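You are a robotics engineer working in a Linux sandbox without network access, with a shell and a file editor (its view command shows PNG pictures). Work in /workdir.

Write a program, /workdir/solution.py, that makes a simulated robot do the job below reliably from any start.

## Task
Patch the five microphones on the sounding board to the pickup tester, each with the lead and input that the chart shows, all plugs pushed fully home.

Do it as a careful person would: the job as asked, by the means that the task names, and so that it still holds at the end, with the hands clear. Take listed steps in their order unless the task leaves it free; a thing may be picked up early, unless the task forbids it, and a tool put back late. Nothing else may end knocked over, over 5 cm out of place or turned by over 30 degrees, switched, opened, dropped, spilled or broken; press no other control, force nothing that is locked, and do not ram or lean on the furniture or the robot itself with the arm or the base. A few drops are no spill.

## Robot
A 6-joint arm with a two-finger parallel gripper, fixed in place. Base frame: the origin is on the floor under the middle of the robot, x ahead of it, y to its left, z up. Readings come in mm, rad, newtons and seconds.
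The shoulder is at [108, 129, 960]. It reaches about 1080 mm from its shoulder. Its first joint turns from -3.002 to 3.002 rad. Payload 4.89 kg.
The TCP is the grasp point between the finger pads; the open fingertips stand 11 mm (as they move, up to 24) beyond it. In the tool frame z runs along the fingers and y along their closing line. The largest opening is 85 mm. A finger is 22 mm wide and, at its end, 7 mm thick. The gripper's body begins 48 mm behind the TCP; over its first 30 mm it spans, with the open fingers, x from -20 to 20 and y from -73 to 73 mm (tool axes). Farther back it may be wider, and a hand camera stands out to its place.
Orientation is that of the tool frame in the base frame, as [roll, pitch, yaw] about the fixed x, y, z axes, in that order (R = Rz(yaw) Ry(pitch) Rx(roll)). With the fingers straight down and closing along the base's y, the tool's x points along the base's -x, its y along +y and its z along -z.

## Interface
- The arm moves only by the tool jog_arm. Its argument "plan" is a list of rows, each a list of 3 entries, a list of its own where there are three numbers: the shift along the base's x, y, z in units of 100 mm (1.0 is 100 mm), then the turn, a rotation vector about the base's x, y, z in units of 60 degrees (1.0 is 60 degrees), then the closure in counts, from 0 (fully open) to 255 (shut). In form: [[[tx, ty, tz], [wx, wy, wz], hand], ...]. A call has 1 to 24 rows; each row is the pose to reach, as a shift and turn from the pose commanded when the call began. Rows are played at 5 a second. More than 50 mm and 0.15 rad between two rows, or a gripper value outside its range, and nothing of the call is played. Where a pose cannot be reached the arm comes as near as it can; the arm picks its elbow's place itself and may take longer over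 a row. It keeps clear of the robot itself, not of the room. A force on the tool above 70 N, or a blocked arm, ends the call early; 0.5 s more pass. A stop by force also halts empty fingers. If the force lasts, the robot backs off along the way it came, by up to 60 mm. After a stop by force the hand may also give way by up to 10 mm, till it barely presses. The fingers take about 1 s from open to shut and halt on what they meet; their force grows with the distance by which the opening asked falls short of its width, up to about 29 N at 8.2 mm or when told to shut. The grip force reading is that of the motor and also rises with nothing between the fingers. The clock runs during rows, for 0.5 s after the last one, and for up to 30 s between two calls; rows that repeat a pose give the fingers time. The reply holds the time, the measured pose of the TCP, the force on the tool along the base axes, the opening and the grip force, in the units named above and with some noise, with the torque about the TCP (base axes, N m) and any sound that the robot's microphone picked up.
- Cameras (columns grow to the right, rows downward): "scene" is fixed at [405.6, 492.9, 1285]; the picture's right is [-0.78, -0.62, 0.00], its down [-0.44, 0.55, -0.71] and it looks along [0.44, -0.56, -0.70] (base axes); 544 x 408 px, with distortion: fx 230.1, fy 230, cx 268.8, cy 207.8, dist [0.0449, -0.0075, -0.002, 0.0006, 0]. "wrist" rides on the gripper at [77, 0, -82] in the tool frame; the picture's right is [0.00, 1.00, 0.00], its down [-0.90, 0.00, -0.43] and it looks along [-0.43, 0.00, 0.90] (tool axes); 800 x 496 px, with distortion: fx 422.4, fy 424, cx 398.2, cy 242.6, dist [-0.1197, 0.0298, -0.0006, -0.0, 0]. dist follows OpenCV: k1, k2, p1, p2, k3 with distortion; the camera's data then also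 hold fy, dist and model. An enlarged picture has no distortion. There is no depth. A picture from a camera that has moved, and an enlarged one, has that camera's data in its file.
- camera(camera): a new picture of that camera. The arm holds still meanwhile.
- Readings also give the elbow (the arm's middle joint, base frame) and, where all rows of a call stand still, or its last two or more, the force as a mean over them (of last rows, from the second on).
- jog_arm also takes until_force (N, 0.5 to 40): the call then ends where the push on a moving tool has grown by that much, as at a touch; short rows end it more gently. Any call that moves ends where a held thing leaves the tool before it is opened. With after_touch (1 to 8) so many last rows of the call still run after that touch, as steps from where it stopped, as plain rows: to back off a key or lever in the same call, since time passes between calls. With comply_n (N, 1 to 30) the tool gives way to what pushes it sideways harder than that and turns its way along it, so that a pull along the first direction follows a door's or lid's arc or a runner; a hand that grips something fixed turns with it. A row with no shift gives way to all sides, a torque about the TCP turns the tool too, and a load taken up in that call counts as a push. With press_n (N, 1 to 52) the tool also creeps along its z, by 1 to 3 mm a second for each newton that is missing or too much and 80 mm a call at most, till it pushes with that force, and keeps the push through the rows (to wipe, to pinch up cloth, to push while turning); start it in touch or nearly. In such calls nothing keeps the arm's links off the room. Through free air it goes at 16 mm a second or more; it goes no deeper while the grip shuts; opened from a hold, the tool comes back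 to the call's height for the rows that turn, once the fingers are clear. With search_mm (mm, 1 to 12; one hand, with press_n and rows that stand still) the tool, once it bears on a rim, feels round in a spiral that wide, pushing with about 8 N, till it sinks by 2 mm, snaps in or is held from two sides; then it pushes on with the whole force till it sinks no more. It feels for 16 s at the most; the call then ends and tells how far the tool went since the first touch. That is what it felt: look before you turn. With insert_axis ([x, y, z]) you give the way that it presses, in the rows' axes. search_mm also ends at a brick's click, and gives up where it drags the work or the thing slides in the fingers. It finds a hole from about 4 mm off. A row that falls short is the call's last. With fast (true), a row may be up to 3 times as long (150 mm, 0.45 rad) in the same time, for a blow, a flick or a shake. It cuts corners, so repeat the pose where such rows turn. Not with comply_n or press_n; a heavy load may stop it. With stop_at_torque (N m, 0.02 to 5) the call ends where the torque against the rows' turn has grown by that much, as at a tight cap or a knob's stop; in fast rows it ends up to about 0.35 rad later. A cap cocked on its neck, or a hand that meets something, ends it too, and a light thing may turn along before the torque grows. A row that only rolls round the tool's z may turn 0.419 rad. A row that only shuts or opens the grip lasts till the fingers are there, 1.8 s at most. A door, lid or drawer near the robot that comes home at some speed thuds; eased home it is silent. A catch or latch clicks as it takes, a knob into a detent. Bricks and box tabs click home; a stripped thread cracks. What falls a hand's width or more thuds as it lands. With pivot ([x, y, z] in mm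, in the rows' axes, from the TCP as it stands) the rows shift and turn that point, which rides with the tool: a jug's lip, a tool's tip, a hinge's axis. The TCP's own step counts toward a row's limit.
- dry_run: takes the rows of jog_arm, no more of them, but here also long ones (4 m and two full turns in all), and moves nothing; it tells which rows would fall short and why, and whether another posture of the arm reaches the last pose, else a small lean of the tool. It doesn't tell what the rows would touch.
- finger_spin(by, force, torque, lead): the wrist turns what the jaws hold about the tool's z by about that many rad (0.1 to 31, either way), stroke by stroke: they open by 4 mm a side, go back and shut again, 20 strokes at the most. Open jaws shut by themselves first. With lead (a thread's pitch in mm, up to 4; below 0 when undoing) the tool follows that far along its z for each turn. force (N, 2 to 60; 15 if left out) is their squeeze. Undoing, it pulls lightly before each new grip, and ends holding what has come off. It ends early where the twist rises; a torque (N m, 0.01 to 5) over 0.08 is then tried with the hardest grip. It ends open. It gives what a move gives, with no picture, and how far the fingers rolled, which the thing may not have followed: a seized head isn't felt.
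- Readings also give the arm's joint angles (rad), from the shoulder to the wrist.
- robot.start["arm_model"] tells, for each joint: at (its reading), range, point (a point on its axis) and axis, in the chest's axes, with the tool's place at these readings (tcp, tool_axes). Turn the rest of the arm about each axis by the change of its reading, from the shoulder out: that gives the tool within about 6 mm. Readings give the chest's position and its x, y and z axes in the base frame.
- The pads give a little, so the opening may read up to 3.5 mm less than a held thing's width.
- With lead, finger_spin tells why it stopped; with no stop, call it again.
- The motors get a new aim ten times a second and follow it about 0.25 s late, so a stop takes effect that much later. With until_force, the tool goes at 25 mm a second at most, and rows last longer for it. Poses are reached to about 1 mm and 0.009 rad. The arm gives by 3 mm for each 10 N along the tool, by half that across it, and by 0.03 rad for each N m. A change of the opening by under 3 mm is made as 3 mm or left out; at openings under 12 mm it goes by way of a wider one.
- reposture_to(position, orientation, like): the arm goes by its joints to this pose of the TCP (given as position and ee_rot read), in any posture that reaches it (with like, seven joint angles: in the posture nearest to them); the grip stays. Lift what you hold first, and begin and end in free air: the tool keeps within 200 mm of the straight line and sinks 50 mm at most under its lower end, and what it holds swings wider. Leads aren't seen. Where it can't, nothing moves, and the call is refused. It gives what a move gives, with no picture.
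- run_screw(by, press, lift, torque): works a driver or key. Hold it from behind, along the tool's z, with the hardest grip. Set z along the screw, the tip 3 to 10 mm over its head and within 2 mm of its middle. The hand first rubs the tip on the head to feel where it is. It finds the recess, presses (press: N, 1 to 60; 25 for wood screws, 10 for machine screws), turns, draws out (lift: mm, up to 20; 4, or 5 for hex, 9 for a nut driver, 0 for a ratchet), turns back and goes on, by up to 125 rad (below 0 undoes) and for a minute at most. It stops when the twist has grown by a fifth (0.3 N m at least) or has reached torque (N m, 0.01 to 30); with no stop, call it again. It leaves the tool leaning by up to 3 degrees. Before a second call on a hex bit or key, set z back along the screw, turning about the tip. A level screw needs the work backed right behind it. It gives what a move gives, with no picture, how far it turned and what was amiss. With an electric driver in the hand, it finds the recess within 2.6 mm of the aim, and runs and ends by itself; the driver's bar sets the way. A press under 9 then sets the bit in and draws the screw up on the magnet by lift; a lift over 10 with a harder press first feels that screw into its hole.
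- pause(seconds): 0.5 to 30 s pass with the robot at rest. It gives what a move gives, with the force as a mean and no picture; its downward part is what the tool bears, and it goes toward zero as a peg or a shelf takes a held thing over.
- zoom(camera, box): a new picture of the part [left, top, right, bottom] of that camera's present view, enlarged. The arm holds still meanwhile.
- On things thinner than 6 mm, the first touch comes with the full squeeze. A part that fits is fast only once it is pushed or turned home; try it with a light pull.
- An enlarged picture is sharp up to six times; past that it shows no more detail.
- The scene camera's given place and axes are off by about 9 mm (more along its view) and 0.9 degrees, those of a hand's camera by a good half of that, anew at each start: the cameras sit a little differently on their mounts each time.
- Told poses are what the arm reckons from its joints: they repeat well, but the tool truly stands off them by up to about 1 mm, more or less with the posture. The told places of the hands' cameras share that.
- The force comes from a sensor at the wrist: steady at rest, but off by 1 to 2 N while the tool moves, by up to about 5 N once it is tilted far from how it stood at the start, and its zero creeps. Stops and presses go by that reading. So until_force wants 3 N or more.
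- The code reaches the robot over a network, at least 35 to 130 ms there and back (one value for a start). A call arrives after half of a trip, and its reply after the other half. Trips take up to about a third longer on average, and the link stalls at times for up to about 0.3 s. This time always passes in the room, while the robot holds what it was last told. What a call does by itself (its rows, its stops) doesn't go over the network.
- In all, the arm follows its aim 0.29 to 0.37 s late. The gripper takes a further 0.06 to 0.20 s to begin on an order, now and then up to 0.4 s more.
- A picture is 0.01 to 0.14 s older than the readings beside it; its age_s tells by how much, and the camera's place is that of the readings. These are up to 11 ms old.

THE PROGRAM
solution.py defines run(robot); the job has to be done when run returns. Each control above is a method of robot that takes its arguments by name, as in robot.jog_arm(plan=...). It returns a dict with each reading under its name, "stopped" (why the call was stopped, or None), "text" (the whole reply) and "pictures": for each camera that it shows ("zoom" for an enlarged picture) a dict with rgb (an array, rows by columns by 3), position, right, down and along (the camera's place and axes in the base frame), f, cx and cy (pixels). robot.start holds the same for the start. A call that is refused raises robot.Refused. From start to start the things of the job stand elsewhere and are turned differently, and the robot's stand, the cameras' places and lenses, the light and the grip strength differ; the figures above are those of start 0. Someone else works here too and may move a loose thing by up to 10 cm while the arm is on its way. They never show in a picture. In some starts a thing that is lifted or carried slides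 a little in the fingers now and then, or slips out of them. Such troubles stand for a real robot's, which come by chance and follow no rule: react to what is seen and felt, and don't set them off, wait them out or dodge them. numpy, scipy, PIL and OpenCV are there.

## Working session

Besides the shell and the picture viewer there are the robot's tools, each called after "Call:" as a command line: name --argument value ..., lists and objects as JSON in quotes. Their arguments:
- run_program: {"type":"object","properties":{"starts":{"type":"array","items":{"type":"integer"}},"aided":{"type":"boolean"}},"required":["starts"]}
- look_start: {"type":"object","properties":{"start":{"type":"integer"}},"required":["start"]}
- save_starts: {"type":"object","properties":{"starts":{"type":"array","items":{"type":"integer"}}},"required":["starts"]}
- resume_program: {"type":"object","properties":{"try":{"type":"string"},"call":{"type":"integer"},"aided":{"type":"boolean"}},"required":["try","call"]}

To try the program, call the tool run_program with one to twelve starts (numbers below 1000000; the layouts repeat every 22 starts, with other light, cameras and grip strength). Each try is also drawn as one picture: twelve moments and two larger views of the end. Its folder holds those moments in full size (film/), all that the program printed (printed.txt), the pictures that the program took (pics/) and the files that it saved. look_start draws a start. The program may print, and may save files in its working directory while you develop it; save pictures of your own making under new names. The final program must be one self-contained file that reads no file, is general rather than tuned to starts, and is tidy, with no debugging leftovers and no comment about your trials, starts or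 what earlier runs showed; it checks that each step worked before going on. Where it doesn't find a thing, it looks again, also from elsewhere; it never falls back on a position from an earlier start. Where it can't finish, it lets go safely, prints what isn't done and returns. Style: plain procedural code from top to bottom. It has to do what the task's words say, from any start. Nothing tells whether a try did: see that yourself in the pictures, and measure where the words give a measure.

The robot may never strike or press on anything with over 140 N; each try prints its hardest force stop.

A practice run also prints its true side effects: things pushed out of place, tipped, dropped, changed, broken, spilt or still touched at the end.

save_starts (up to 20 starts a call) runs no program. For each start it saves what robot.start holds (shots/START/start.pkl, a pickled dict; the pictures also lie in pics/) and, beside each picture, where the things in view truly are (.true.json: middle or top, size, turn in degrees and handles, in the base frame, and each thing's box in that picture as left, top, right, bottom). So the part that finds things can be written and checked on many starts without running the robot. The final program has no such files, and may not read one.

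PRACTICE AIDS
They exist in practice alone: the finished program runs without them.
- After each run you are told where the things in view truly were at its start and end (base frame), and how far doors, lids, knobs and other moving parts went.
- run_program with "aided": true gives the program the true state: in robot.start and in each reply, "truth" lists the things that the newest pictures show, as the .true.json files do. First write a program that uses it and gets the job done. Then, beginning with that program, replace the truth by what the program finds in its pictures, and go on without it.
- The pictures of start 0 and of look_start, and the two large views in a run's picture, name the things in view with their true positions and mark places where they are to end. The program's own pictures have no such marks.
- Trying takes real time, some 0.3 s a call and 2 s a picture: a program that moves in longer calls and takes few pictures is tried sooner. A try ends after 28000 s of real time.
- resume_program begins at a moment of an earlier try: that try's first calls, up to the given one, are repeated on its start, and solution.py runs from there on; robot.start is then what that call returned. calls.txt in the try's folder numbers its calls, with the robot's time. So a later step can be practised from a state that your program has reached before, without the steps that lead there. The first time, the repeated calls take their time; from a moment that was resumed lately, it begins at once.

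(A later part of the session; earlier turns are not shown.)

```bash
cd /workdir && cat src/i_act.py
```

```text
# ------------------------------------------------------------ handling a plug

def in_hand(rig, hold):
    """The held plug's pose in the base frame, from its pose in the tool frame."""
    place, axes = pose_of(rig["now"])
    return dict(middle=place + axes @ hold[0], along=axes @ hold[1])


def holds_plug(rig):
    return rig["closure"] == 255 and 11 < rig["now"]["width"] < 15.5


def grip_plug(rig):
    set_opening(rig, 0)
    log("width", rig["now"]["width"])  # dev
    if not holds_plug(rig):
        raise Trouble("the fingers did not get the plug")


def measure_hold(rig, hold):
    """The plug's pose in the tool frame as the hand camera shows it, starting from the expected pose."""
    plug = in_hand(rig, hold)
    view = zoom_on(rig, grid(plug["middle"] + 8 * plug["along"], plug["along"], pose_of(rig["now"])[1][:, 1], 56, 28, 28), 495)
    keep(rig, "held", hold=hold, view=dict(view, rgb=None))  # dev
    view = corrected(dict(view, told=rig["mount"]), rig["correction"])
    shifts, strengths = find_marks(view, *hold, 12)
    middle, along, misfit = fit_marks(view, *hold, shifts)
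    log("held", shifts, 10 * strengths, "tip", middle + BARREL * along - hold[0] - BARREL * hold[1], "misfit", 10 * misfit)  # dev
    if misfit > (0.4 if abs(shifts).max() < 6 else 0.15) or strengths[0] < 0.07 or strengths[2:].min() < 0.15:
        raise Trouble("the plug does not lie straight in the fingers")
    return middle, along


def lower_to(rig, place, axes):
    """Come down on a pose by the bench, slowly at the end; gives how far above it the fingers were held up."""
    up = approach_of(axes)
    move(rig, place + 50 * up, axes, rest=0)
    move(rig, place + 16 * up, axes, rest=2, until_force=8)
    for force in (4, 6):
        feel(rig, place - pose_of(rig["now"])[0], force, 1.0)
        short = (pose_of(rig["now"])[0] - place) @ up
        log("down", short, rig["now"]["ft_force"])  # dev
        if short < 1.5:
            break
    return short


def take(rig, plug, grasp):
    """Close the fingers on a lying plug; gives its pose in the tool frame."""
    set_opening(rig, grasp["opening"])
    move(rig, grasp["place"] + 110 * approach_of(grasp["axes"]), grasp["axes"], rest=0)
    if lower_to(rig, grasp["place"], grasp["axes"]) > 6:
        raise Trouble("something lies in the way of the fingers")
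    grip_plug(rig)
    place, axes = pose_of(rig["now"])
    return ((plug["middle"] - place) @ axes) * [1, 0, 1], grasp["hold"][1]


def aim_plug(rig, hold, colour, name, before, right=0.0, above=0.0, rest=0):
    """Bring the held plug in line with its socket, the tip that far before, right of and above it."""
    socket, inward = socket_of(rig, colour, name)
    roll = insertion_roll(rig, hold, colour, name, PART_DEPTH)
    if roll is None:
        raise Trouble("the plug cannot be put in as it lies in the fingers")
    tip = socket - before * inward + right * np.cross(inward, UP) + above * UP
    move(rig, *holding_pose(hold, tip, azimuth_of(inward), roll), rest=rest, until_force=15)


def back_off(rig, point, distance, rise=0):
    """Move away from the devices until a point that rides with the hand is that far before them."""
    too_near = bench_offsets(rig, point)[1] + distance
    if too_near > 0:
        move(rig, pose_of(rig["now"])[0] - too_near * level(facing(rig)) + rise * UP, rest=0, until_force=25)


def carry(rig, hold, colour, name):
    """Lift the held plug, keeping its tip clear of the devices, and bring it before its socket."""
    back_off(rig, spine(in_hand(rig, hold))[0], 12, 3)
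    place, axes = pose_of(rig["now"])
    move(rig, place + 55 * approach_of(axes), rest=0, until_force=15)
    back_off(rig, pose_of(rig["now"])[0], 80)
    aim_plug(rig, hold, colour, name, 30, above=20)
    aim_plug(rig, hold, colour, name, 12, rest=3)


def depth_in(rig, hold, colour, name):
    socket, inward = socket_of(rig, colour, name)
    plug = in_hand(rig, hold)
    return (plug["middle"] + BARREL * plug["along"] - socket) @ inward


def advance(rig, way, distance):
    """Go on that far from the commanded pose, whatever is met; gives the force that then pushes back."""
    count = int(abs(distance) / 1.5) + 1
    shares = np.append(np.arange(1, count + 1) / count, np.ones(3))
    return -way @ jog(rig, [(way * distance * share, np.zeros(3)) for share in shares])["ft_force"]


def enter(rig, hold, colour, name):
    """Put the tip of the held plug into its socket; gives its pose in the tool frame."""
    inward = socket_of(rig, colour, name)[1]
    for right, above in AIMS:
        if not holds_plug(rig):
            raise Trouble("the plug has slipped out of the fingers")
        hold = measure_hold(rig, hold)
        aim_plug(rig, hold, colour, name, 4, right, above, rest=2)
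        force = advance(rig, inward, 10)
        log("enter", right, above, depth_in(rig, hold, colour, name), force)  # dev
        if depth_in(rig, hold, colour, name) > 2 and force < 12:
            return hold
        advance(rig, inward, -18)
    raise Trouble("the plug does not go into its socket")


def press_home(rig, hold, colour, name):
    """Push the entered plug on until it bears firmly on its stop, then ease off; True if it was felt to."""
    inward = socket_of(rig, colour, name)[1]
    depth, force, firm = depth_in(rig, hold, colour, name), 0, 24
    for _ in range(10):
        force = advance(rig, inward, np.clip(PLUG_DEPTH - depth, 3, 12 if force < 20 else 4))
        depth = depth_in(rig, hold, colour, name)
        firm = 16 if "snap" in rig["now"]["text"] else firm
        log("  push", depth, force, "snap" * ("snap" in rig["now"]["text"]))  # dev
        if force > (firm if depth > PLUG_DEPTH - 1.5 else 38) or depth > PLUG_DEPTH + 2.5:
            break
    advance(rig, inward, -max(force, 0) / 2.6)
    return force > firm and abs(depth - PLUG_DEPTH) < 2


def let_go(rig):
    """Open the fingers a little and draw them off upwards."""
    set_opening(rig, max(23, rig["now"]["width"] + 4))
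    place, axes = pose_of(rig["now"])
    move(rig, place + 50 * approach_of(axes), rest=0)


def resting_pose(rig, plug, grasp, clutter):
    """The tool's pose for laying a plug down again: near where it was taken, and as free of the other leads as can be."""
    poses = []
    for x, y, angle in itertools.product(range(-80, 81, 16), range(-80, 81, 16), np.arange(-60, 61, 30) * DEG):
        spin = turn(angle * UP)
        laid = dict(middle=plug["middle"] + [x, y, 0], along=spin @ plug["along"])
        if all(np.linalg.norm(spine(laid)[-1] - end) < CORD_LENGTH - 20 for end in fixed_ends(rig, plug["colour"])):
            worth = room_for(rig, laid, clutter[::5]) - np.hypot(x, y) / 12 - 6 * abs(angle)
            poses.append((worth, laid["middle"] + spin @ (grasp["place"] - plug["middle"]), spin @ grasp["axes"]))
    for _, place, axes in sorted(poses, key=lambda entry: -entry[0])[:40]:
        if all(hand_fits(rig, place + rise * approach_of(axes), axes, 23) for rise in (0, 55)):
            log("rest", bench_offsets(rig, place), _)  # dev
            return place, axes
    return grasp["place"], grasp["axes"]


def put_down(rig, plug, grasp, clutter):
    """Lay the plug, if it is still held, down on the bench, and let go."""
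    try:
        if holds_plug(rig) and pose_of(rig["now"])[0][2] > grasp["place"][2] + 15:
            place, axes = resting_pose(rig, plug, grasp, clutter)
            back_off(rig, pose_of(rig["now"])[0], 85)
            rise_to(rig, place[2] + 55)
            move(rig, place + 55 * approach_of(axes), axes, rest=0, until_force=15)
            lower_to(rig, place, axes)
    finally:
        let_go(rig)


def press_again(rig, colour, name, gap):
    """Take hold of a plug that stands out of its socket by the gap, and push it home."""
    socket, inward = socket_of(rig, colour, name)
    hold = (np.array([3, 0, FINGERTIP - 4]), np.array([np.cos(10 * DEG), 0, np.sin(10 * DEG)]))
    roll = insertion_roll(rig, hold, colour, name, PLUG_DEPTH) or 0.0
    place, axes = holding_pose(hold, socket + (PLUG_DEPTH - gap) * inward, azimuth_of(inward), roll)
    set_opening(rig, 23)
    move(rig, place + 100 * approach_of(axes), axes, rest=0)
    try:
        lower_to(rig, place, axes)
        grip_plug(rig)
        press_home(rig, hold, colour, name)
    finally:
        let_go(rig)


def check_device(rig, name):
    """See which plugs stick in this device, and push again those that stand out; True if none did."""
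    gaps = look_at_sockets(rig, name)
    rig["plugged"][name] = list(gaps)
    proud = {colour: gap for colour, gap in gaps.items() if gap > 1.2}
    for colour, gap in proud.items():
        print("the %s plug stands %.1f mm out of the %s" % (colour, gap, name))
        press_again(rig, colour, name, gap)
    return not proud


def plug_in(rig, plug, name, other_leads):
    """Take a loose plug and push it home in its socket of that device; False if it cannot be taken where it lies."""
    colour = plug["colour"]
    plug, clutter = look_closely(rig, plug)
    grasp = plan_grasp(rig, plug, clutter, name)
    if grasp is None:
        return False
    log("grasp", grasp["info"], grasp["opening"], grasp["bite"])  # dev
    try:
        hold = take(rig, plug, grasp)
        carry(rig, hold, colour, name)
        hold = enter(rig, hold, colour, name)
    except Trouble:
        put_down(rig, plug, grasp, other_leads)
        raise
    rig["plugged"][name].append(colour)
    if insertion_roll(rig, hold, colour, name, PLUG_DEPTH) is None:
        advance(rig, socket_of(rig, colour, name)[1], PART_DEPTH - depth_in(rig, hold, colour, name))
        home = False
    else:
        home = press_home(rig, hold, colour, name)
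    let_go(rig)
    if not home:
        check_device(rig, name)
    if colour not in rig["plugged"][name]:
        raise Trouble("the plug has not stayed in its socket")
    return True
```

```bash
cd /workdir && cat src/z_run.py src/h_look.py
```

```text
# -------------------------------------------------------------------- the job

def open_ends(rig):
    """The leads and devices that are not yet joined."""
    return [(colour, name) for colour in COLOURS for name in DEVICES if colour not in rig["plugged"][name]]


def depth_on_bench(rig, plug):
    return -bench_offsets(rig, plug["middle"])[1]


def next_lead(rig, plugs, cords, tries):
    """A lead that is begun; else an uncovered one, from the devices outwards, but one at the bench's edge early.

    A lead that gives much trouble waits.
    """
    ends = collections.Counter(colour for colour, _ in open_ends(rig))
    covered = covered_leads(ends, plugs, cords)

    def rank(colour):
        depths = [depth_on_bench(rig, plug) for plug in plugs if plug["colour"] == colour]
        depth = np.mean(depths or [np.inf])
        urgent = depth < SHADOW or max(depths, default=0) > BRINK
        return tries[colour] // LEAD_TRIES, ends[colour], colour in covered, not urgent, depth

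    return min(ends, key=rank)


def share_out(rig, colour, plugs, cord):
    """Each open device of a lead with the plug that is to go there, if it is seen.

    An end at the bench's edge is first, else the one that draws the lead out.
    """
    names = [name for other, name in open_ends(rig) if other == colour]
    own = [plug for plug in plugs if plug["colour"] == colour][:len(names)]
    if len(names) == 1 or not own:
        return [(name, own[0] if own else None) for name in names]
    places = [plug["middle"] for plug in own]
    if len(own) == 1:
        own.append(None)
        places.append(cord.mean(axis=0) if len(cord) else bench_point(rig, 0, 0))
    distances = cdist([socket_of(rig, colour, name)[0] for name in names], places)
    order = linear_sum_assignment(distances ** 2)[1]
    ends = [(names[i], own[order[i]]) for i in np.argsort(-distances[[0, 1], order[::-1]])]
    return sorted(ends, key=lambda end: -max(depth_on_bench(rig, end[1]) if end[1] else 0, BRINK))


def check_sockets(rig):
    """True if all ten plugs are seen to be home."""
    return all([check_device(rig, name) for name in DEVICES]) and not open_ends(rig)


def patch_next(rig, tries):
    """Look over the bench, then put in the next plug, or draw it into the open if it cannot be taken."""
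    plugs, cords = look_over_bench(rig, 0)
    colour = next_lead(rig, plugs, cords, tries)
    tries[colour] += 1
    for swing in SWINGS:
        if not any(plug["colour"] == colour for plug in plugs):
            plugs = distinct(plugs + look_over_bench(rig, swing * DEG)[0])
    log("seen", *["%s(%.0f,%.0f)" % (p["colour"][0], *bench_offsets(rig, p["middle"])) for p in plugs])  # dev
    name, plug = min(share_out(rig, colour, plugs, cords[colour]),
                     key=lambda end: (end[1] is None, tries[colour, end[0]] >= PLUG_TRIES))
    log("==", colour, name, tries[colour, name], rig["now"]["time"])  # dev
    tries[colour, name] += 1
    if tries[colour, name] > PLUG_TRIES:
        tries[colour, name] = 0
        tug(rig, *plan_tug(rig, plug, colour, name, plugs, cords))
        tries[colour] -= 1
        for device in DEVICES:
            tries[colour, device] = 0
    elif plug is None:
        check_sockets(rig)
        tries[colour, name] = PLUG_TRIES
    elif plug_in(rig, plug, name, leads_beside(plug, colour, plugs, cords)):
        print("%s lead is in the %s" % (colour, name))
        tries.clear()
    else:
        tries[colour, name] = PLUG_TRIES


def patch_all(rig):
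    """True once all ten plugs are seen to be home."""
    tries = collections.Counter()
    for _ in range(ALL_TRIES):
        try:
            if not open_ends(rig):
                if check_sockets(rig):
                    return True
            elif all(tries[colour] >= 2 * LEAD_TRIES for colour, _ in open_ends(rig)):
                break
            else:
                patch_next(rig, tries)
        except Trouble as trouble:
            print("trying again:", trouble)
            log("TROUBLE", str(trouble))  # dev
    return False


def run(robot):
    rig = start_rig(robot)
    done = False
    try:
        for _ in range(2):
            search_devices(rig)
            if survey_sockets(rig):
                break
        else:
            raise Trouble("the sockets could not be measured")
        rig["chart"] = read_chart(rig)
        done = patch_all(rig)
        rise_to(rig, bench_point(rig, 0, 0, 250)[2])
    except (Trouble, robot.Refused) as trouble:
        print("cannot go on:", trouble)
        set_opening(rig, 30)
        jog(rig, [(40 * step * UP, np.zeros(3)) for step in (1, 2, 3)])
    if done:
        print("all five microphones are patched")
    else:
        print("not done:", ", ".join("%s lead to the %s" % end for end in open_ends(rig)) or "the last check of the plugs")
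# ------------------------------------------------------------ finding the leads

def bench_offsets(rig, points):
    """How far points lie to the right of and behind the middle of the devices' fronts."""
    inward = level(facing(rig))
    return np.moveaxis((points - bench_point(rig, 0, 0)) @ np.column_stack([np.cross(inward, UP), inward]), -1, 0)


def seated_plug(rig, colour, name):
    socket, inward = socket_of(rig, colour, name)
    return dict(colour=colour, middle=socket + (PLUG_DEPTH - BARREL) * inward, along=inward)


def fixed_ends(rig, colour):
    """Where the cord of a lead leaves those of its plugs that are in their sockets."""
    return [spine(seated_plug(rig, colour, name))[-1] for name in DEVICES if colour in rig["plugged"][name]]


def room_for(rig, plug, clutter):
    """How much room a lying plug has, up to what is plenty: for the fingers, and from the cords that hang near the devices."""
    top = spine(plug)[7:15] + PLUG_RADIUS * UP
    right, inward = bench_offsets(rig, top)
    hanging = clutter[bench_offsets(rig, clutter)[1] > -SHADOW]
    return min(-inward.max() - 35, inward.min() + WORK_DEPTH - 45, WORK_WIDTH - 25 - abs(right).max(),
               cdist(top, clutter).min(initial=99) - 5, cdist(spine(plug)[:, :2], hanging[:, :2]).min(initial=99) - 5, 15)


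def beside_devices(rig, points, margin):
    """Which points on the bench lie before or just beside the devices, at least the margin from both."""
    free = bench_offsets(rig, points)[1] < 20
    for name, pose in rig["poses"].items():
        half, front, _ = DEVICES[name]["blocks"][0]
        offsets, inward = points - pose[:3], level(pose[3])
        free &= (abs(offsets @ np.cross(inward, UP)) > half + margin) | (offsets @ inward < front - margin)
    return free


def look_at_patch(rig, middle, along, half_length, half_width):
    """A picture of a patch of the bench, with the loose plugs and the cords that lie there."""
    points = grid(middle, along, np.cross(along, UP), half_length, half_width, 1.0)
    view = zoom_on(rig, points[::10, ::10])
    keep(rig, "patch", view=dict(view, rgb=None), patch=(middle, along, half_length, half_width))  # dev
    plugs = [plug for plug in find_plugs(view, points, beside_devices(rig, points, 0)) if plug["score"] > 0.3]
    seated = [seated_plug(rig, colour, name) for name, colours in rig["plugged"].items() for colour in colours]
    for other in seated + [seated_plug(rig, plug["colour"], name) for plug in plugs for name in DEVICES]:
        seen = on_plane(view, project(view, spine(other)[7:]), middle, UP)
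        plugs = [plug for plug in plugs if cdist([plug["middle"]], seen).min() > 8 or plug["along"] @ other["along"] < 0.8]
    plugs = distinct(plugs)
    points = points - (PLUG_RADIUS - CORD_RADIUS) * UP
    return view, plugs, find_cords(view, points, beside_devices(rig, points, 4), plugs + seated)


def look_over_bench(rig, swing):
    """All loose plugs and cords, seen from high over the bench."""
    rise_to(rig, bench_point(rig, 0, 0, 150)[2])
    swing_round(rig, tool_axes(facing(rig) + swing))
    if not any(aim_at(rig, bench_point(rig, 0, -125), tool_axes(facing(rig) + swing, 33 * DEG, roll * DEG), 470, 12 * DEG)
               for roll in (0, 6, 12, 18, 24)):
        raise Trouble("no view of the bench is in reach")
    halves = [look_at_patch(rig, bench_point(rig, right, -125, PLUG_RADIUS), level(facing(rig) - 90 * DEG), 230, 165)
              for right in (-200, 200)]
    return (distinct([plug for _, plugs, _ in halves for plug in plugs]),
            {colour: np.vstack([cords[colour] for _, _, cords in halves]) for colour in COLOURS})


def look_closely(rig, plug):
    """The plug as it lies now, seen from straight above, and the clutter around it."""
    for _ in range(3):
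        if not any(aim_at(rig, plug["middle"], tool_axes(azimuth_of(plug["along"]) + twist * DEG, lean * DEG), 250, 9 * DEG)
                   for lean, twist in itertools.product((17, 27, 37, 47), (0, 15, -15, 30, -30, 60, -60))):
            raise Trouble("the plug is out of reach")
        view, plugs, cords = look_at_patch(rig, plug["middle"], plug["along"], 75, 65)
        own = [found for found in plugs if found["colour"] == plug["colour"]]
        if not own:
            break
        moved = cdist([found["middle"] for found in own], [plug["middle"]])
        plug = own[moved.argmin()]
        if moved.min() < 25:
            plug["middle"] -= np.median(find_marks(view, plug["middle"], plug["along"], 4)[0]) * plug["along"]
            return plug, clutter_around(plug, plugs, cords)
    raise Trouble("the plug does not show where it was")


def look_at_sockets(rig, name):
    """For each lead whose plug sticks in its socket of this device, how far it is from home."""
    pose = rig["poses"][name]
    inward, middle = level(pose[3]), pose[:3] - 30 * level(pose[3])
    rise_to(rig, bench_point(rig, 0, 0, 150)[2])
    if not any(aim_at(rig, middle, tool_axes(pose[3] + twist * DEG, 17 * DEG, roll * DEG), 240, 9 * DEG)
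               for twist, roll in itertools.product((0, -20), (0, 8, 16))):
        raise Trouble("no view of the sockets is in reach")
    view = zoom_on(rig, grid(middle, np.cross(inward, UP), inward, 110, 50, 10))
    keep(rig, "sockets", view=dict(view, rgb=None), name=name)  # dev
    gaps = {}
    for index, colour in enumerate(COLOURS):
        middle = seated_plug(rig, colour, name)["middle"]
        shifts, strengths = find_marks(view, middle - 10 * inward, inward, 14)
        gap = 10 + np.median(shifts[1:])
        agreeing = np.sum((abs(10 + shifts - gap) < 0.7)[1:] & (strengths[1:] > 0.2))
        barrel = sample(view, plug_surface(view, middle - gap * inward, inward, np.arange(38, 59, 2), [-4, -2, 2, 4]))
        log("socket", colour, name, gap, shifts, 10 * strengths, np.median(hue_fit(barrel)[..., index]))  # dev
        if agreeing >= 2 and np.median(hue_fit(barrel)[..., index]) > 0.4:
            gaps[colour] = gap
    return gaps
```

```bash
cd /workdir && cat src/f_plugs.py src/g_plan.py
```

```text
# ------------------------------------------------------------------ the plugs

def plug_surface(view, middle, along, lengths, offsets):
    """Points on the side of plugs that faces the camera, by distance from the tip and offset from the axis."""
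    side = unit(np.cross(along, view["place"] - middle))
    lengths, offsets = (v[..., None] for v in np.meshgrid(lengths, offsets, indexing="ij"))
    lift = np.sqrt(np.maximum(np.interp(lengths, *PLUG_SHAPE.T) ** 2 - offsets ** 2, 0))
    middle, along, side, top = (v[..., None, None, :] for v in (middle, along, side, np.cross(side, along)))
    return middle + (BARREL - lengths) * along + offsets * side + lift * top


def plug_likeness(view, middles, alongs):
    """How much each pose looks like a plug of each colour: shaft, even barrel, black sleeve and cord."""
    def patch(lengths, offsets):
        points = plug_surface(view, middles, alongs, lengths, offsets)
        return sample(view, points.reshape(len(middles), -1, 3)).reshape(points.shape)

    def shade(colours):
        return np.log(colours + 15)

    def unlike(a, b):
        return np.linalg.norm(shade(a) - shade(b), axis=-1)

    def evidence(value, enough):
        return np.maximum(value, 0) / (np.maximum(value, 0) + enough)

    band = patch([37, 42, 47, 52, 58], [-10, -8, -6, -4, 0, 4, 6, 8, 10])
    barrel = np.median(band[:, :, 3:6], axis=(1, 2))
    sleeve = patch([65, 68, 71], [-7, -1.5, 1.5, 7]).mean(axis=1).max(axis=2)
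    shaft = patch([10, 15, 20, 25], [-6, -2, 0, 2, 6]).mean(axis=1)
    cord = patch([76, 78, 80], [-1.5, 0, 1.5]).mean(axis=1)
    collar = patch([31.5, 32.5], [-4, 0, 4]).mean(axis=(1, 2))

    rims = [np.median(unlike(band[:, :, a], band[:, :, b]) + 0.5 * unlike(band[:, :, a], band[:, :, c]), axis=1)
            for a, b, c in ((2, 1, 0), (6, 7, 8))]
    black = shade(sleeve[:, 1:3].mean(axis=1))
    dark = np.minimum(shade(barrel.max(axis=1)), shade(sleeve[:, [0, 3]].mean(axis=1))) - black
    uneven = unlike(band[:, :, 3:6], np.median(band[:, :, 3:6], axis=1, keepdims=True)).mean(axis=(1, 2))
    metal = np.minimum(unlike(shaft[:, 1:4], shaft[:, :1]).mean(axis=1), unlike(shaft[:, 1:4], shaft[:, 4:]).mean(axis=1))
    shape = (evidence(np.minimum(*rims) - 0.05, 0.25) * evidence(dark, 0.4) * np.exp(-2.5 * uneven)
             * evidence(shade(cord.max(axis=(1, 2))) - black, 0.3) * np.sqrt(evidence(unlike(collar, barrel), 0.15)))

    stripes = hue_fit(band[:, :, 3:6]).mean(axis=1)
    fit = np.column_stack([np.sort(stripes[..., :-1], axis=1)[:, 1:].mean(axis=1), stripes[..., -1].mean(axis=1)])
    fit *= 0.7 + 0.3 * hue_fit(cord).max(axis=1)
    fit[:, :-1] *= (1 - 0.6 * hue_fit(shaft[:, 1:4]).min(axis=1)[:, :-1]) * (0.8 + 0.2 * evidence(metal, 0.15))[:, None]
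    around = np.maximum(np.median(band[:, :, [0, 8]], axis=1).max(axis=1), shaft[:, 1:4].mean(axis=1)).min(axis=1)
    fit[:, -1] *= np.clip(4 * barrel.min(axis=1) / (around + 1) - 2.4, 0, 1) * np.sqrt(evidence(metal - 0.04, 0.1))
    return np.sqrt(shape)[:, None] * fit


def lying_likeness(view, poses, height):
    """The same for level plugs at that height, given as rows of x, y and azimuth."""
    alongs = np.column_stack([np.cos(poses[:, 2]), np.sin(poses[:, 2]), np.zeros(len(poses))])
    return plug_likeness(view, np.column_stack([poses[:, :2], np.full(len(poses), height)]), alongs)


def find_plugs(view, points, wanted):
    """The plugs that lie within the wanted part of a level 1 mm grid."""
    height = points[0, 0, 2]
    value = ndimage.gaussian_filter(sample(view, points).max(axis=2), 1.5) + 15
    dark = np.log(ndimage.grey_closing(value, 13) / value)
    sleeves = points[(dark == ndimage.maximum_filter(dark, 5)) & (dark > 0.25) & wanted & in_picture(view, points, 3)]
    azimuths, reach = np.array(list(itertools.product(np.arange(0, 360, 7.5) * DEG, (18.5, 22)))).T
    found = []
    for sleeve in sleeves:
        poses = np.column_stack([sleeve[0] + reach * np.cos(azimuths), sleeve[1] + reach * np.sin(azimuths), azimuths])
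        scores = lying_likeness(view, poses, height)
        best, colour = np.unravel_index(scores.argmax(), scores.shape)
        if scores.max() > 0.15:
            pose, score = polish(lambda x: lying_likeness(view, x, height)[:, colour], poses[best], [1.5, 1.5, 0.06], 3)
            found.append(dict(colour=COLOURS[colour], middle=np.append(pose[:2], height), along=level(pose[2]), score=score))
    return found


def spine(plug):
    """Points along a plug from its tip to its sleeve."""
    return plug["middle"] + np.outer(BARREL - np.arange(3, 73, 4), plug["along"])


def distinct(plugs):
    """The plugs that do not overlap a more convincing one, best first. A clear one may touch it with an end."""
    kept = []
    for plug in sorted(plugs, key=lambda plug: -plug["score"]):
        overlaps = [np.sum(cdist(spine(plug), spine(other)).min(axis=1) < 6) for other in kept]
        if max(overlaps, default=0) <= (6 if plug["score"] > 0.45 else 0):
            kept.append(plug)
    return kept


def find_marks(view, middle, along, reach):
    """How far each mark of a plug lies behind its expected place, and how strongly it shows."""
    shifts = np.arange(-reach - 2, reach + 2, 0.04)
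    side = unit(np.cross(along, view["place"] - middle))
    responses = []
    for length, radius, kind, _ in PLUG_MARKS:
        across = np.linspace(-0.55, 0.55, 11)[:, None] * min(radius, 4)
        arc = across * side + np.sqrt(radius ** 2 - across ** 2) * np.cross(side, along)
        shades = np.log(sample(view, middle + (BARREL - length - shifts)[:, None, None] * along + arc) + 15).mean(axis=1)
        slope = ndimage.gaussian_filter1d(shades, 10, axis=0, order=1) * 25
        bend = ndimage.gaussian_filter1d(shades.max(axis=1), 15, order=2, truncate=6) * 375
        responses.append(dict(line=bend, step=np.linalg.norm(slope, axis=1), darker=-slope.min(axis=1),
                              brighter=slope.max(axis=1))[kind])
    responses, marks = np.array(responses), np.arange(len(PLUG_MARKS))
    wide = np.sqrt(np.maximum(ndimage.maximum_filter1d(responses, 35), 0))
    lengths, trust = np.array([(mark[0], mark[3]) for mark in PLUG_MARKS]).T
    first, last = (v.reshape(-1, 1) for v in np.meshgrid(*[np.arange(50, len(shifts) - 50, 6)] * 2))
    places = (first + (last - first) * (lengths - lengths[0]) / np.ptp(lengths)).astype(int)
    likeliest = places[np.argmax(wide[marks, places] @ trust - 0.003 * abs(first - last)[:, 0])]
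    best = [at - 22 + row[at - 22:at + 23].argmax() for row, at in zip(responses, likeliest)]
    return shifts[best], responses[marks, best]


def fit_marks(view, middle, along, shifts):
    """The pose, slid, raised and tilted, that explains the shifts of the marks, and its misfit."""
    lengths, radii, trust = np.array([(mark[0], mark[1], mark[3]) for mark in PLUG_MARKS]).T
    side = unit(np.cross(along, view["place"] - middle))
    top = np.cross(side, along)
    sights = unit(middle + np.outer(BARREL - lengths - shifts, along) + np.outer(radii, top) - view["place"])

    def moved(x):
        return middle + x[0] * along + x[1] * top, unit(along + x[2] * top)

    def errors(x):
        centre, axis = moved(x)
        marks = centre + np.outer(BARREL - lengths, axis) + np.outer(radii, np.cross(side, axis)) - view["place"]
        return np.append(np.cross(marks, sights) @ side * trust / 0.1, x / [10, 1.5, 0.04])

    fit = least_squares(errors, np.zeros(3))
    return *moved(fit.x), 0.1 * abs(fit.fun[:-3]).max()


def outline(plug):
    """Points on the upper side of a lying plug."""
    lengths, angles = np.arange(1, PLUG_LENGTH, 2.0), np.linspace(0, np.pi, 7)
    around = np.outer(np.cos(angles), np.cross(plug["along"], UP)) + np.outer(np.sin(angles), UP)
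    centres = plug["middle"] + np.outer(BARREL - lengths, plug["along"])
    return (centres + np.interp(lengths, *PLUG_SHAPE.T)[:, None] * around[:, None]).reshape(-1, 3)


def find_cords(view, points, wanted, plugs):
    """For each colour, the wanted points of a level 1 mm grid on which a cord of it lies, apart from the plugs."""
    colours = cv2.GaussianBlur(sample(view, points), (0, 0), 0.7)
    shades = np.log(colours + 15)
    change = shades - np.log(cv2.medianBlur(colours.clip(0, 255).astype(np.uint8), 35) + 15.0)
    maps = (hue_fit(colours) > 0.5) & (wanted & in_picture(view, points))[..., None]
    maps[..., :-1] &= np.linalg.norm(change, axis=2, keepdims=True) > 0.25
    maps[..., -1] &= (change[..., 2] > 0.05) & (shades[..., 2] - ndimage.grey_opening(shades[..., 2], 8) > 0.06)
    cords = {}
    for colour, found in zip(COLOURS, np.moveaxis(maps, -1, 0)):
        labels, _ = ndimage.label(ndimage.binary_opening(found, np.ones((2, 2))))
        cord = points[(labels > 0) & (np.bincount(labels.ravel())[labels] > 25)]
        for plug in plugs:
            if colour in (plug["colour"], "white"):
                seen = on_plane(view, project(view, spine(plug)), points[0, 0], UP)
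                cord = cord[cdist(cord, seen).min(axis=1) > PLUG_RADIUS + 3]
        cords[colour] = cord
    return cords


def clutter_around(plug, plugs, cords):
    """Points on top of all that lies about, except this plug."""
    clutter = np.vstack(list(cords.values())) + CORD_RADIUS * UP
    clutter[cdist(clutter, spine(plug)[7:15]).min(axis=1) < 5] += 2 * PLUG_RADIUS * UP
    return np.vstack([clutter, *(outline(other) for other in plugs if other is not plug)])


# ---------------------------------------------------------- planning a grasp

def hand_outline(rig, opening):
    """Points on the outside of the gripper and its camera, in the tool frame."""
    rise = np.arange(0, 111, 3.0)
    wide, share, deep = (np.interp(rise, GRIPPER[:, 0], GRIPPER[:, i]) for i in (1, 2, 3))
    ring = [(x, y) for x in (-1, 0, 1) for y in (-1, -0.5, 0, 0.5, 1) if 1 in (abs(x), abs(y))]
    gripper = [np.column_stack([x * deep, y * (wide + share * opening / 2), FINGERTIP - rise]) for x, y in ring]
    camera = rig["mount"][0] + np.array(list(itertools.product((-25, 0, 25), (-25, 0, 25), (-25, 8))))
    return np.vstack([*gripper, camera])


def clearance(rig, points):
    """The least distance of the points from the devices and from the plugs that stick in them."""
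    distances = []
    for name, pose in rig["poses"].items():
        inward = level(pose[3])
        local = ((points - pose[:3]) @ np.column_stack([np.cross(inward, UP), inward, UP]))[:, None]
        boxes = [[(-half, front, -100), (half, 75, top)] for half, front, top in DEVICES[name]["blocks"]]
        for colour in rig["plugged"][name]:
            offset = (rig["chart"][colour][name] - 2) * DEVICES[name]["pitch"]
            boxes += [[(offset - r, -length, -100), (offset + r, 0, r)] for r, length in ((7, 32), (3, 50))]
        low, high = np.array(boxes).transpose(1, 0, 2)
        distances.append(np.linalg.norm(np.maximum(np.maximum(low - local, local - high), 0), axis=-1).min())
    return min(distances)


def hand_fits(rig, place, axes, opening, margin=2.0):
    return (clearance(rig, place + hand_outline(rig, opening) @ axes.T) >= margin
            and joints_for(rig, place, axes) is not None)


def socket_of(rig, colour, name):
    """The socket that the chart gives to that lead on that device, and the way in."""
    pose = rig["poses"][name]
    return sockets(name, pose)[rig["chart"][colour][name]], level(pose[3])


def holding_pose(hold, tip, azimuth, roll):
    """The tool's pose that lays the held plug level along the azimuth, with its tip there."""
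    middle, along = hold
    axes = tool_axes(azimuth + np.arcsin(along[1]), np.arctan2(along[2], along[0]), roll)
    return tip - axes @ (middle + BARREL * along), axes


def insertion_roll(rig, hold, colour, name, depth):
    """The least roll about the held plug with which the hand can push it in that far, or None."""
    socket, inward = socket_of(rig, colour, name)
    rig = dict(rig, plugged={**rig["plugged"], name: set(rig["plugged"][name]) - {colour}})
    for roll in np.array([0, 6, -6, 12, -12, 18, -18, 24, -24]) * DEG:
        place, axes = holding_pose(hold, socket + PLUG_DEPTH * inward, azimuth_of(inward), roll)
        if all(joints_for(rig, place + shift, axes) is not None for shift in (10 * inward, 50 * (UP - inward))):
            return roll if hand_fits(rig, place + (depth - PLUG_DEPTH) * inward, axes, 20, 1.0) else None
    return None


def grasp_options(plug, clutter):
    """Ways to take a lying plug with the camera over its tip, best first. The fingertips stay above the clutter."""
    options = []
    clutter = clutter[np.linalg.norm(clutter - plug["middle"], axis=1) < 40]
    for twist, lean, roll in itertools.product((0, -8, 8, -16, 16), range(0, 41, 5), range(-20, 21, 5)):
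        if twist and lean > 20:
            continue
        opening = 20 + 0.45 * abs(twist)
        axes = tool_axes(azimuth_of(plug["along"]) + twist * DEG, lean * DEG, roll * DEG)
        along = np.array([np.cos(lean * DEG), 0, np.sin(lean * DEG)])
        sole = 11 * abs(axes[2, 0]) + (opening / 2 + 7) * abs(axes[2, 1])
        for spot in (43, 46, 49, 52):
            point = plug["middle"] + (BARREL - spot) * plug["along"]
            x, y, z = ((clutter - point) @ axes).T
            under = np.sort(z[(abs(x) < 12.5) & (abs(y) < opening / 2 + 8)])
            depth = min([(PLUG_RADIUS - sole) / -axes[2, 2], *under[2:3]]) - SOLE_GAP
            bite = np.minimum(depth + np.linspace(-11, 11, 12) * np.tan(lean * DEG), 4).clip(-2).mean()
            cost = (1.5 * max(3.5 - bite, 0) + abs(twist) / 12 + abs(lean - 10) / 25 + abs(roll) / 20
                    + abs(spot - 49 + lean / 10) / 10 + 0.5 * (spot + lean / 3 < 50))
            options.append(dict(place=point - (FINGERTIP - depth) * axes[:, 2], axes=axes, opening=opening, bite=bite, cost=cost,
                                info=(twist, lean, roll, spot),  # dev
                                hold=((FINGERTIP - depth) * UP + (spot - BARREL) * along, along)))
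    return sorted((option for option in options if option["bite"] > LEAST_BITE), key=lambda option: option["cost"])


def approach_of(axes):
    """The way up from a grasp: square to the plug, midway between the fingers."""
    across = unit(np.cross(UP, axes[:, 1]))
    return unit(np.cross(axes[:, 1], across))


def widened(rig, grasp, clutter):
    """The same grasp with the fingers as far apart as there is room for."""
    place, axes = grasp["place"], grasp["axes"]
    x, y, _ = ((clutter - place - FINGERTIP * axes[:, 2]) @ axes).T
    for opening in WIDE_OPENINGS:
        if (abs(axes[2, 1]) < 0.01 and np.sum((abs(x) < 14) & (abs(y) < opening / 2 + 9)) < 3
                and all(hand_fits(rig, place + rise * approach_of(axes), axes, opening) for rise in (0, 30, 60))):
            return dict(grasp, opening=opening)
    return grasp


def plan_grasp(rig, plug, clutter, name):
    """The best grasp of the plug that the arm reaches and from which it can be put into that device, or None."""
    for option in grasp_options(plug, clutter):
        place, axes = option["place"], option["axes"]
        if (all(hand_fits(rig, place + rise * approach_of(axes), axes, option["opening"]) for rise in (0, 60))
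                and insertion_roll(rig, option["hold"], plug["colour"], name, PART_DEPTH + 5) is not None):
            return widened(rig, option, clutter)
    return None
```

```bash
cd /workdir && cat src/j_tug.py src/d_survey.py; cat dev.py exp/log.py sm.py t32.py hv.py; ls runs | tail -30
```

```text
# ------------------------------------------------- drawing a plug into the open

def trace_cord(points):
    """The centre line of the longest run through the points of a cord, in steps of 1 mm."""
    if len(points) < 100:
        return np.zeros((0, 3))
    knots = points[np.unique(points[:, :2] // 3, axis=0, return_index=True)[1]]
    near = cdist(knots, points) < 4.5
    knots = near @ points / near.sum(axis=1, keepdims=True)
    steps = cdist(knots, knots)
    lengths, before = dijkstra(np.where(steps < 50, steps + 0.02 * steps ** 2, 0), return_predecessors=True)
    first, last = np.unravel_index(np.argmax(np.nan_to_num(lengths, posinf=0)), lengths.shape)
    path = [last]
    while path[-1] != first:
        path.append(before[first, path[-1]])
    run = np.append(0, np.cumsum(steps[path[:-1], path[1:]]))
    path = np.column_stack([np.interp(np.arange(run[-1] + 1), run, values) for values in knots[path].T])
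    return ndimage.uniform_filter1d(path, 9, axis=0, mode="nearest")


def covered_leads(colours, plugs, cords):
    """Those of these leads across which another of them lies: the upper one shows on the lower one's centre line."""
    lines, shown = {}, {}
    for colour in colours:
        spines = [np.linspace(*spine(plug)[[0, -1]], 70) for plug in plugs if plug["colour"] == colour]
        lines[colour], shown[colour] = (np.vstack([part, *spines])[:, :2] for part in (trace_cord(cords[colour]), cords[colour]))
    hides = {(upper, lower): np.sum(cdist(shown[upper], lines[lower]).min(axis=1, initial=9) < 1.5)
             for upper, lower in itertools.permutations(colours, 2)}
    log("hides", {k: int(v) for k, v in hides.items() if v})  # dev
    return {lower for upper, lower in hides if hides[upper, lower] > hides[lower, upper] + 1}


def dragged(plug, pinch, goal):
    """Where a plug comes to lie when its cord is lifted at the pinch and then drawn to the goal."""
    tail, along = plug["middle"] + (BARREL - PLUG_LENGTH) * plug["along"], plug["along"]
    slack = np.linalg.norm(tail - pinch)
    for point in np.linspace(np.append(pinch[:2], goal[2]), goal, 12):
        way = (point - tail) * [1, 1, 0]
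        excess = np.linalg.norm(way) - np.sqrt(max(slack ** 2 - (point[2] - tail[2]) ** 2, 1))
        if excess > 0:
            tail, along = tail + excess * unit(way), unit(40 * along - excess * unit(way))
    return dict(middle=tail + (PLUG_LENGTH - BARREL) * along, along=along)


def in_work_area(rig, point):
    right, inward = bench_offsets(rig, point)
    return abs(right) < WORK_WIDTH and inward > -WORK_DEPTH


def pinch_options(rig, path, cord, clutter):
    """Poses for pinching a cord, with their drawback: the freest spots near the path's start come first."""
    spots = []
    for index in range(8, min(len(path) - 8, 270), 4):
        point, along = path[index], unit(path[index + 8] - path[index - 8])
        if in_work_area(rig, point) and np.sum(np.linalg.norm(cord - point, axis=1) < 10) >= 25:
            offsets = (np.vstack([clutter, cord]) - point) @ np.column_stack([along, np.cross(along, UP)])
            offsets[len(clutter):][abs(offsets[len(clutter):, 1]) < 5] = 99
            crowd = np.sum(np.all(abs(offsets) < [13, CORD_OPENING / 2 + 9], axis=1))
            spots.append((10 * (crowd > 2) + crowd / 8 + index / 35, index, along))
    taken = list(rig["pinched"])
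    for drawback, index, along in sorted(spots, key=lambda spot: spot[0]):
        if any(np.linalg.norm(path[index] - point) < 11 for point in taken):
            continue
        for lean, twist, way in itertools.product((0, 15, 30), (0, 12, -12, 24, -24), (along, -along)):
            axes = tool_axes(azimuth_of(way) + twist * DEG, lean * DEG)
            place = path[index] + (SOLE_GAP - CORD_RADIUS) * UP - axes @ [-11 * bool(lean), 0, FINGERTIP]
            if all(hand_fits(rig, place + rise * UP, axes, CORD_OPENING) for rise in (0, 30, 60)):
                taken.append(path[index])
                yield index, place, axes, drawback
                break


def loose_run(rig, plug, name, path, fixed):
    """The cord's path from the end that is to go to the device, the cord not seen there, and the plug, seen or not."""
    ends = path[[0, -1]]
    if plug:
        nearness = -cdist(ends, [plug["middle"]])
    else:
        nearness = cdist(ends, fixed) if fixed else -cdist(ends, [rig["poses"][name][:3]])
    path = path[::-1] if nearness.argmax() else path
    if plug:
        return path, np.linalg.norm(spine(plug)[-1] - path[0]), plug
    along, unseen = unit(path[0] - path[20]), np.clip(CORD_LENGTH - len(path) + 20, 0, 220)
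    return path, unseen, dict(middle=path[0] + (unseen + PLUG_LENGTH - BARREL) * along, along=along)


def leads_beside(plug, colour, plugs, cords):
    """Points on top of all that lies about, except this plug and the cord of that colour."""
    return clutter_around(plug, plugs, {other: cords[other] for other in COLOURS if other != colour})


def plan_tug(rig, plug, colour, name, plugs, cords):
    """Where to pinch a lead and how far to draw it so that its plug for that device comes to lie free."""
    path = trace_cord(cords[colour])
    if len(path) < 40:
        raise Trouble("the %s lead is not in view" % colour)
    fixed = fixed_ends(rig, colour)
    path, unseen, plug = loose_run(rig, plug, name, path, fixed)
    clutter = leads_beside(plug, colour, plugs, cords)
    hanging = clutter[bench_offsets(rig, clutter)[1] > -SHADOW, :2]
    others_loose = any(other["colour"] != colour for other in plugs)
    tugs = []
    for run, place, axes, drawback in itertools.islice(pinch_options(rig, path, cords[colour], clutter), 7):
        point = path[run]
        tether = max([CORD_LENGTH - unseen - run, *(np.linalg.norm(point - end) for end in fixed)])
        outermost = min(bench_offsets(rig, point)[1], -170 if others_loose else -215)
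        for azimuth, length, lift in itertools.product(range(0, 360, 15), (40, 65, 90, 120, 160, 200), (20, 70, 130)):
            goal = point + length * level(azimuth * DEG) + lift * UP
            spare = min((tether - np.linalg.norm(goal - end) for end in fixed), default=0)
            least_lift = 70 if cdist(np.linspace(point, goal, 12)[1:, :2], hanging).min(initial=99) < 15 else 20
            if (spare >= 0 and least_lift <= lift <= max(least_lift, 0.75 * (unseen + run)) and in_work_area(rig, goal)
                    and outermost < bench_offsets(rig, goal)[1] < -60):
                worth = room_for(rig, dragged(plug, point, goal), clutter) - (length + lift + spare / 2) / 35 - drawback
                tugs.append((worth, point, place, axes, goal - point))
    for worth, point, place, axes, shift in sorted(tugs, key=lambda entry: -entry[0]):
        if all(hand_fits(rig, place + shift * [share, share, 1], axes, 23) for share in (0, 0.3, 0.6, 1)):
            log("tug", bench_offsets(rig, point), bench_offsets(rig, point + shift), shift[2], worth)  # dev
            rig["pinched"].append(point)
            return place, axes, shift
    raise Trouble("the %s lead cannot be taken anywhere" % colour)


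def come_clear(rig):
    """Rise well above the cords. If one has caught on the hand, work the fingers until it drops off."""
    for opening in (60, CORD_OPENING, FULL_OPENING, CORD_OPENING):
        rise = bench_point(rig, 0, 0, 280)[2] - pose_of(rig["now"])[0][2]
        if not feel(rig, rise * UP, 12, 20):
            return
        log("caught", rise)  # dev
        feel(rig, -40 * UP, 12, 20)
        set_opening(rig, opening)


def tug(rig, place, axes, shift):
    """Pinch a cord, lift it, draw it along as far as it comes easily, and lay it down."""
    set_opening(rig, CORD_OPENING)
    move(rig, place + 110 * UP, axes, rest=0)
    try:
        if lower_to(rig, place, axes) > 6 or set_opening(rig, 0) < 1:
            raise Trouble("the fingers did not get the cord")
        for leg in (shift[2] * UP, shift - shift[2] * UP):
            if feel(rig, leg, 6, 10):
                feel(rig, -15 * unit(leg), 15, 5)
            log("drawn", rig["now"]["width"], pose_of(rig["now"])[0] - place, rig["now"]["ft_force"])  # dev
        feel(rig, min(place[2] + 8 - pose_of(rig["now"])[0][2], -1) * UP, 4, 2.0)
    finally:
        set_opening(rig, 23)
        come_clear(rig)


# ----------------------------------------------------------------- the survey

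def bench_point(rig, right, inward, height=0.0):
    """A point by its offsets from the bench midway between the fronts of the two devices."""
    middle = (rig["poses"]["board"] + rig["poses"]["tester"]) / 2
    way = level(middle[3])
    return middle[:3] + right * np.cross(way, UP) + inward * way + (height - SOCKET_HEIGHT) * UP


def facing(rig):
    return (rig["poses"]["board"][3] + rig["poses"]["tester"][3]) / 2


def search_devices(rig):
    """Look over the reach of the arm from high up until both devices are found."""
    rise_to(rig, 1130)
    poses = {}
    for bearing, distance, azimuth in LOOKOUTS:
        target, axes = distance * level(bearing * DEG) + BENCH_HEIGHT * UP, tool_axes(azimuth * DEG, 45 * DEG)
        place = viewpoint(rig, target, axes, 500, 5 * DEG)
        if joints_for(rig, place, axes) is None:
            continue
        move(rig, np.append(place[:2], 1130), tool_axes(azimuth * DEG, 15 * DEG), rest=0)
        aim_at(rig, target, axes, 500, 5 * DEG)
        view = snap(rig)
        for name in DEVICES.keys() - poses.keys():
            pose = find_device(view, name, target)
            if pose is not None:
                poses[name] = pose
        if len(poses) == len(DEVICES):
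            rig["poses"] = poses
            return
        rise_to(rig, 1130)
    raise Trouble("the sounding board and the tester were not both found")


def swing_round(rig, axes):
    """If the hand has far to turn to these axes, turn it high over the free part of the bench."""
    if axes[:, 1] @ pose_of(rig["now"])[1][:, 1] < 0.3:
        rise_to(rig, bench_point(rig, 0, 0, 150)[2])
        move(rig, bench_point(rig, -40, -110, 220), tool_axes(azimuth_of(np.cross(UP, axes[:, 1]))), rest=0)


def survey_sockets(rig):
    """See the sockets with the hand in very different attitudes, and fit camera and devices to that; True if it fits."""
    sightings = []
    for name, azimuth, lean, roll in SURVEY:
        pose = rig["poses"][name]
        axes = tool_axes(pose[3] + azimuth * DEG, lean * DEG, roll * DEG)
        swing_round(rig, axes)
        if aim_at(rig, pose[:3], axes, 210, 5 * DEG):
            view = snap(rig)
            found = spot_sockets(view, name, pose, 28)
            if len(found) >= 4:
                sightings.append((view, name, found))
                rig["poses"], rig["correction"], _ = calibrate(sightings, rig["poses"], rig["correction"])
    sightings = [(view, name, spot_sockets(corrected(view, rig["correction"]), name, rig["poses"][name], 3))
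                 for view, name, _ in sightings]
    sightings = [entry for entry in sightings if len(entry[2]) >= 3]
    if len(sightings) < 5 or len({name for _, name, _ in sightings}) < 2:
        return False
    rig["poses"], rig["correction"], misfit = calibrate(sightings, rig["poses"], rig["correction"])
    print("sockets seen in %d pictures, misfit %.2f mm" % (len(sightings), misfit))
    if misfit > 0.4:
        return False
    views = [corrected(view, rig["correction"]) for view, name, _ in sightings if name == "board"]
    rig["gains"] = white_balance(views, rig["poses"]["board"])
    log("gains", 100 * rig["gains"])  # dev
    return True


import glob, json, os, time
for _f in sorted(glob.glob('/workdir/src/[a-z]_*.py')): exec(compile(open(_f).read(),_f,'exec'))
np.set_printoptions(precision=2,suppress=True,linewidth=200)
def loadpic(f):
    c=json.load(open(f.replace('.png','.json')))
    c['rgb']=cv2.imread(f)[...,::-1].copy(); return c
def lv(f,corr=np.zeros(6)): return make_view(loadpic(f),np.array(corr,float))
def save(f,im): cv2.imwrite('/workdir/v/'+f,np.clip(im,0,255).astype(np.uint8)[...,::-1] if im.ndim==3 else np.clip(im,0,255).astype(np.uint8))
def tile(ims,cols):
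    h=max(i.shape[0] for i in ims);w=max(i.shape[1] for i in ims)
    M=np.zeros(((len(ims)+cols-1)//cols*h,cols*w,3),np.uint8)
    for k,i in enumerate(ims): M[k//cols*h:k//cols*h+i.shape[0],k%cols*w:k%cols*w+i.shape[1]]=np.clip(i if i.ndim==3 else i[...,None],0,255)
    return M
import pickle
def keeps(run,want=lambda k:True,pics=True):
    out=[]
    with open(run+'/keep.pkl','rb') as f:
        while True:
            try: out.append(pickle.load(f))
            except EOFError: break
    Z=[(f,json.load(open(f))) for f in sorted(glob.glob(run+'/pics/*zoom.json'))]
    out=[k for k in out if want(k)]
    for k in out:
        if pics and 'view' in k:
            v=k['view']
            f=min(Z,key=lambda z:np.linalg.norm(np.array(z[1]['position'])-v['told'][0])+abs(z[1]['cx']-v['centre'][0])+abs(z[1]['cy']-v['centre'][1]))[0]
            v['rgb']=np.float32(cv2.imread(f.replace('.json','.png'))[...,::-1]*(1.0 if k.get('gains') is None else k['gains'])).clip(0,280); k['file']=f
    return out
def log(*a): print(*[np.round(x, 1).tolist() if isinstance(x, (np.ndarray, list, float, np.floating)) else x for x in a])
def keep(*a,**k): pass
def log(*a):
    print(*[np.round(np.array(x, float), 1).tolist() if isinstance(x, (np.ndarray, list, float, np.floating)) else x for x in a], file=LOGF, flush=True)
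LOGF = open('log.txt', 'w')
def keep(rig, tag, **k):
    import pickle
    r = {a: b for a, b in rig['now'].items() if a != 'pictures'}
    with open('keep.pkl', 'ab') as f: pickle.dump(dict(k, tag=tag, now=r, **{x: rig.get(x) for x in ('poses', 'correction', 'mount', 'chart', 'gains')}, plugged={a: list(b) for a, b in rig['plugged'].items()}), f)
_start_rig = start_rig
def start_rig(robot):
    rig = _start_rig(robot); keep(rig, 'start', start=robot.start); return rig
# sm.py prefix : one line per try, from its log
import sys,glob,re
for d in sorted(glob.glob('runs/%s_*'%sys.argv[1]),key=lambda d:int(d.split('start')[1])):
    out=[]
    for l in open(d+'/log.txt'):
        w=l.split()
        if l.startswith('=='): out.append(' %s%s'%(w[1][0],w[2][0].upper()))
        elif l.startswith('TROUBLE'): out.append('!(%s)'%' '.join(w[1:])[4:34])
        elif l.startswith('tug'): out.append('+tug')
        elif l.startswith('enter') and (w[1],w[2])!=('0','0'): out.append('+aim')
        elif l.startswith('grasp') and float(w[-1])<1.5: out.append('~')
        elif l.startswith('socket red '): out.append('|')
    print(d[5:],''.join(out))
from dev import *
import sys
ims=[]
for a in sys.argv[1:]:
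    run,t0,t1=a.split(':')
    for k in keeps('runs/'+run,lambda k:k['tag'] in('held','patch','sockets') and float(t0)<=k['now']['time']<=float(t1) and (k['tag']!='patch' or k['patch'][2]!=230)):
        im=k['view']['rgb']; s=min(380/im.shape[1],330/im.shape[0]); im=np.ascontiguousarray(cv2.resize(im,None,fx=s,fy=s,interpolation=cv2.INTER_AREA))
        cv2.putText(im,'%s t%d'%(run[4:],k['now']['time']),(3,20),0,0.5,(255,0,255),1); ims.append(im)
save('a.png',tile(ims,4))
# hv.py run:index ... : in-hand pictures
from dev import *
import sys
ims=[]; C={}
for a in sys.argv[1:]:
    run,t=a.split(':'); 
    if run not in C: C[run]=[k for k in keeps('runs/'+run,lambda k:k['tag']=='held')]
    k=min(C[run],key=lambda k:abs(k['now']['time']-float(t)))
    im=k['view']['rgb']; h,w=im.shape[:2]; im=np.ascontiguousarray(cv2.resize(im[:,w//2-h//3:w//2+h//3],(300,450)))
    cv2.putText(im,'%s t%d'%(run[4:],k['now']['time']),(3,20),0,0.5,(255,0,255),1); ims.append(im)
    v=corrected(dict(k['view'],told=k['mount']),k['correction']); sh,st=find_marks(v,*k['hold'],12); print(a,sh,st)
save('hv.png',tile(ims,5))
023_start15
024_start15
025_start112
025_start117
025_start118
025_start119
025_start121
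025_start122
025_start123
025_start125
025_start126
025_start127
025_start128
025_start130
026_start118
027_start119
027_start122
027_start132
027_start133
027_start135
027_start136
027_start137
027_start138
027_start142
027_start146
027_start148
027_start151
028_start142
029_start142
030_start135
```

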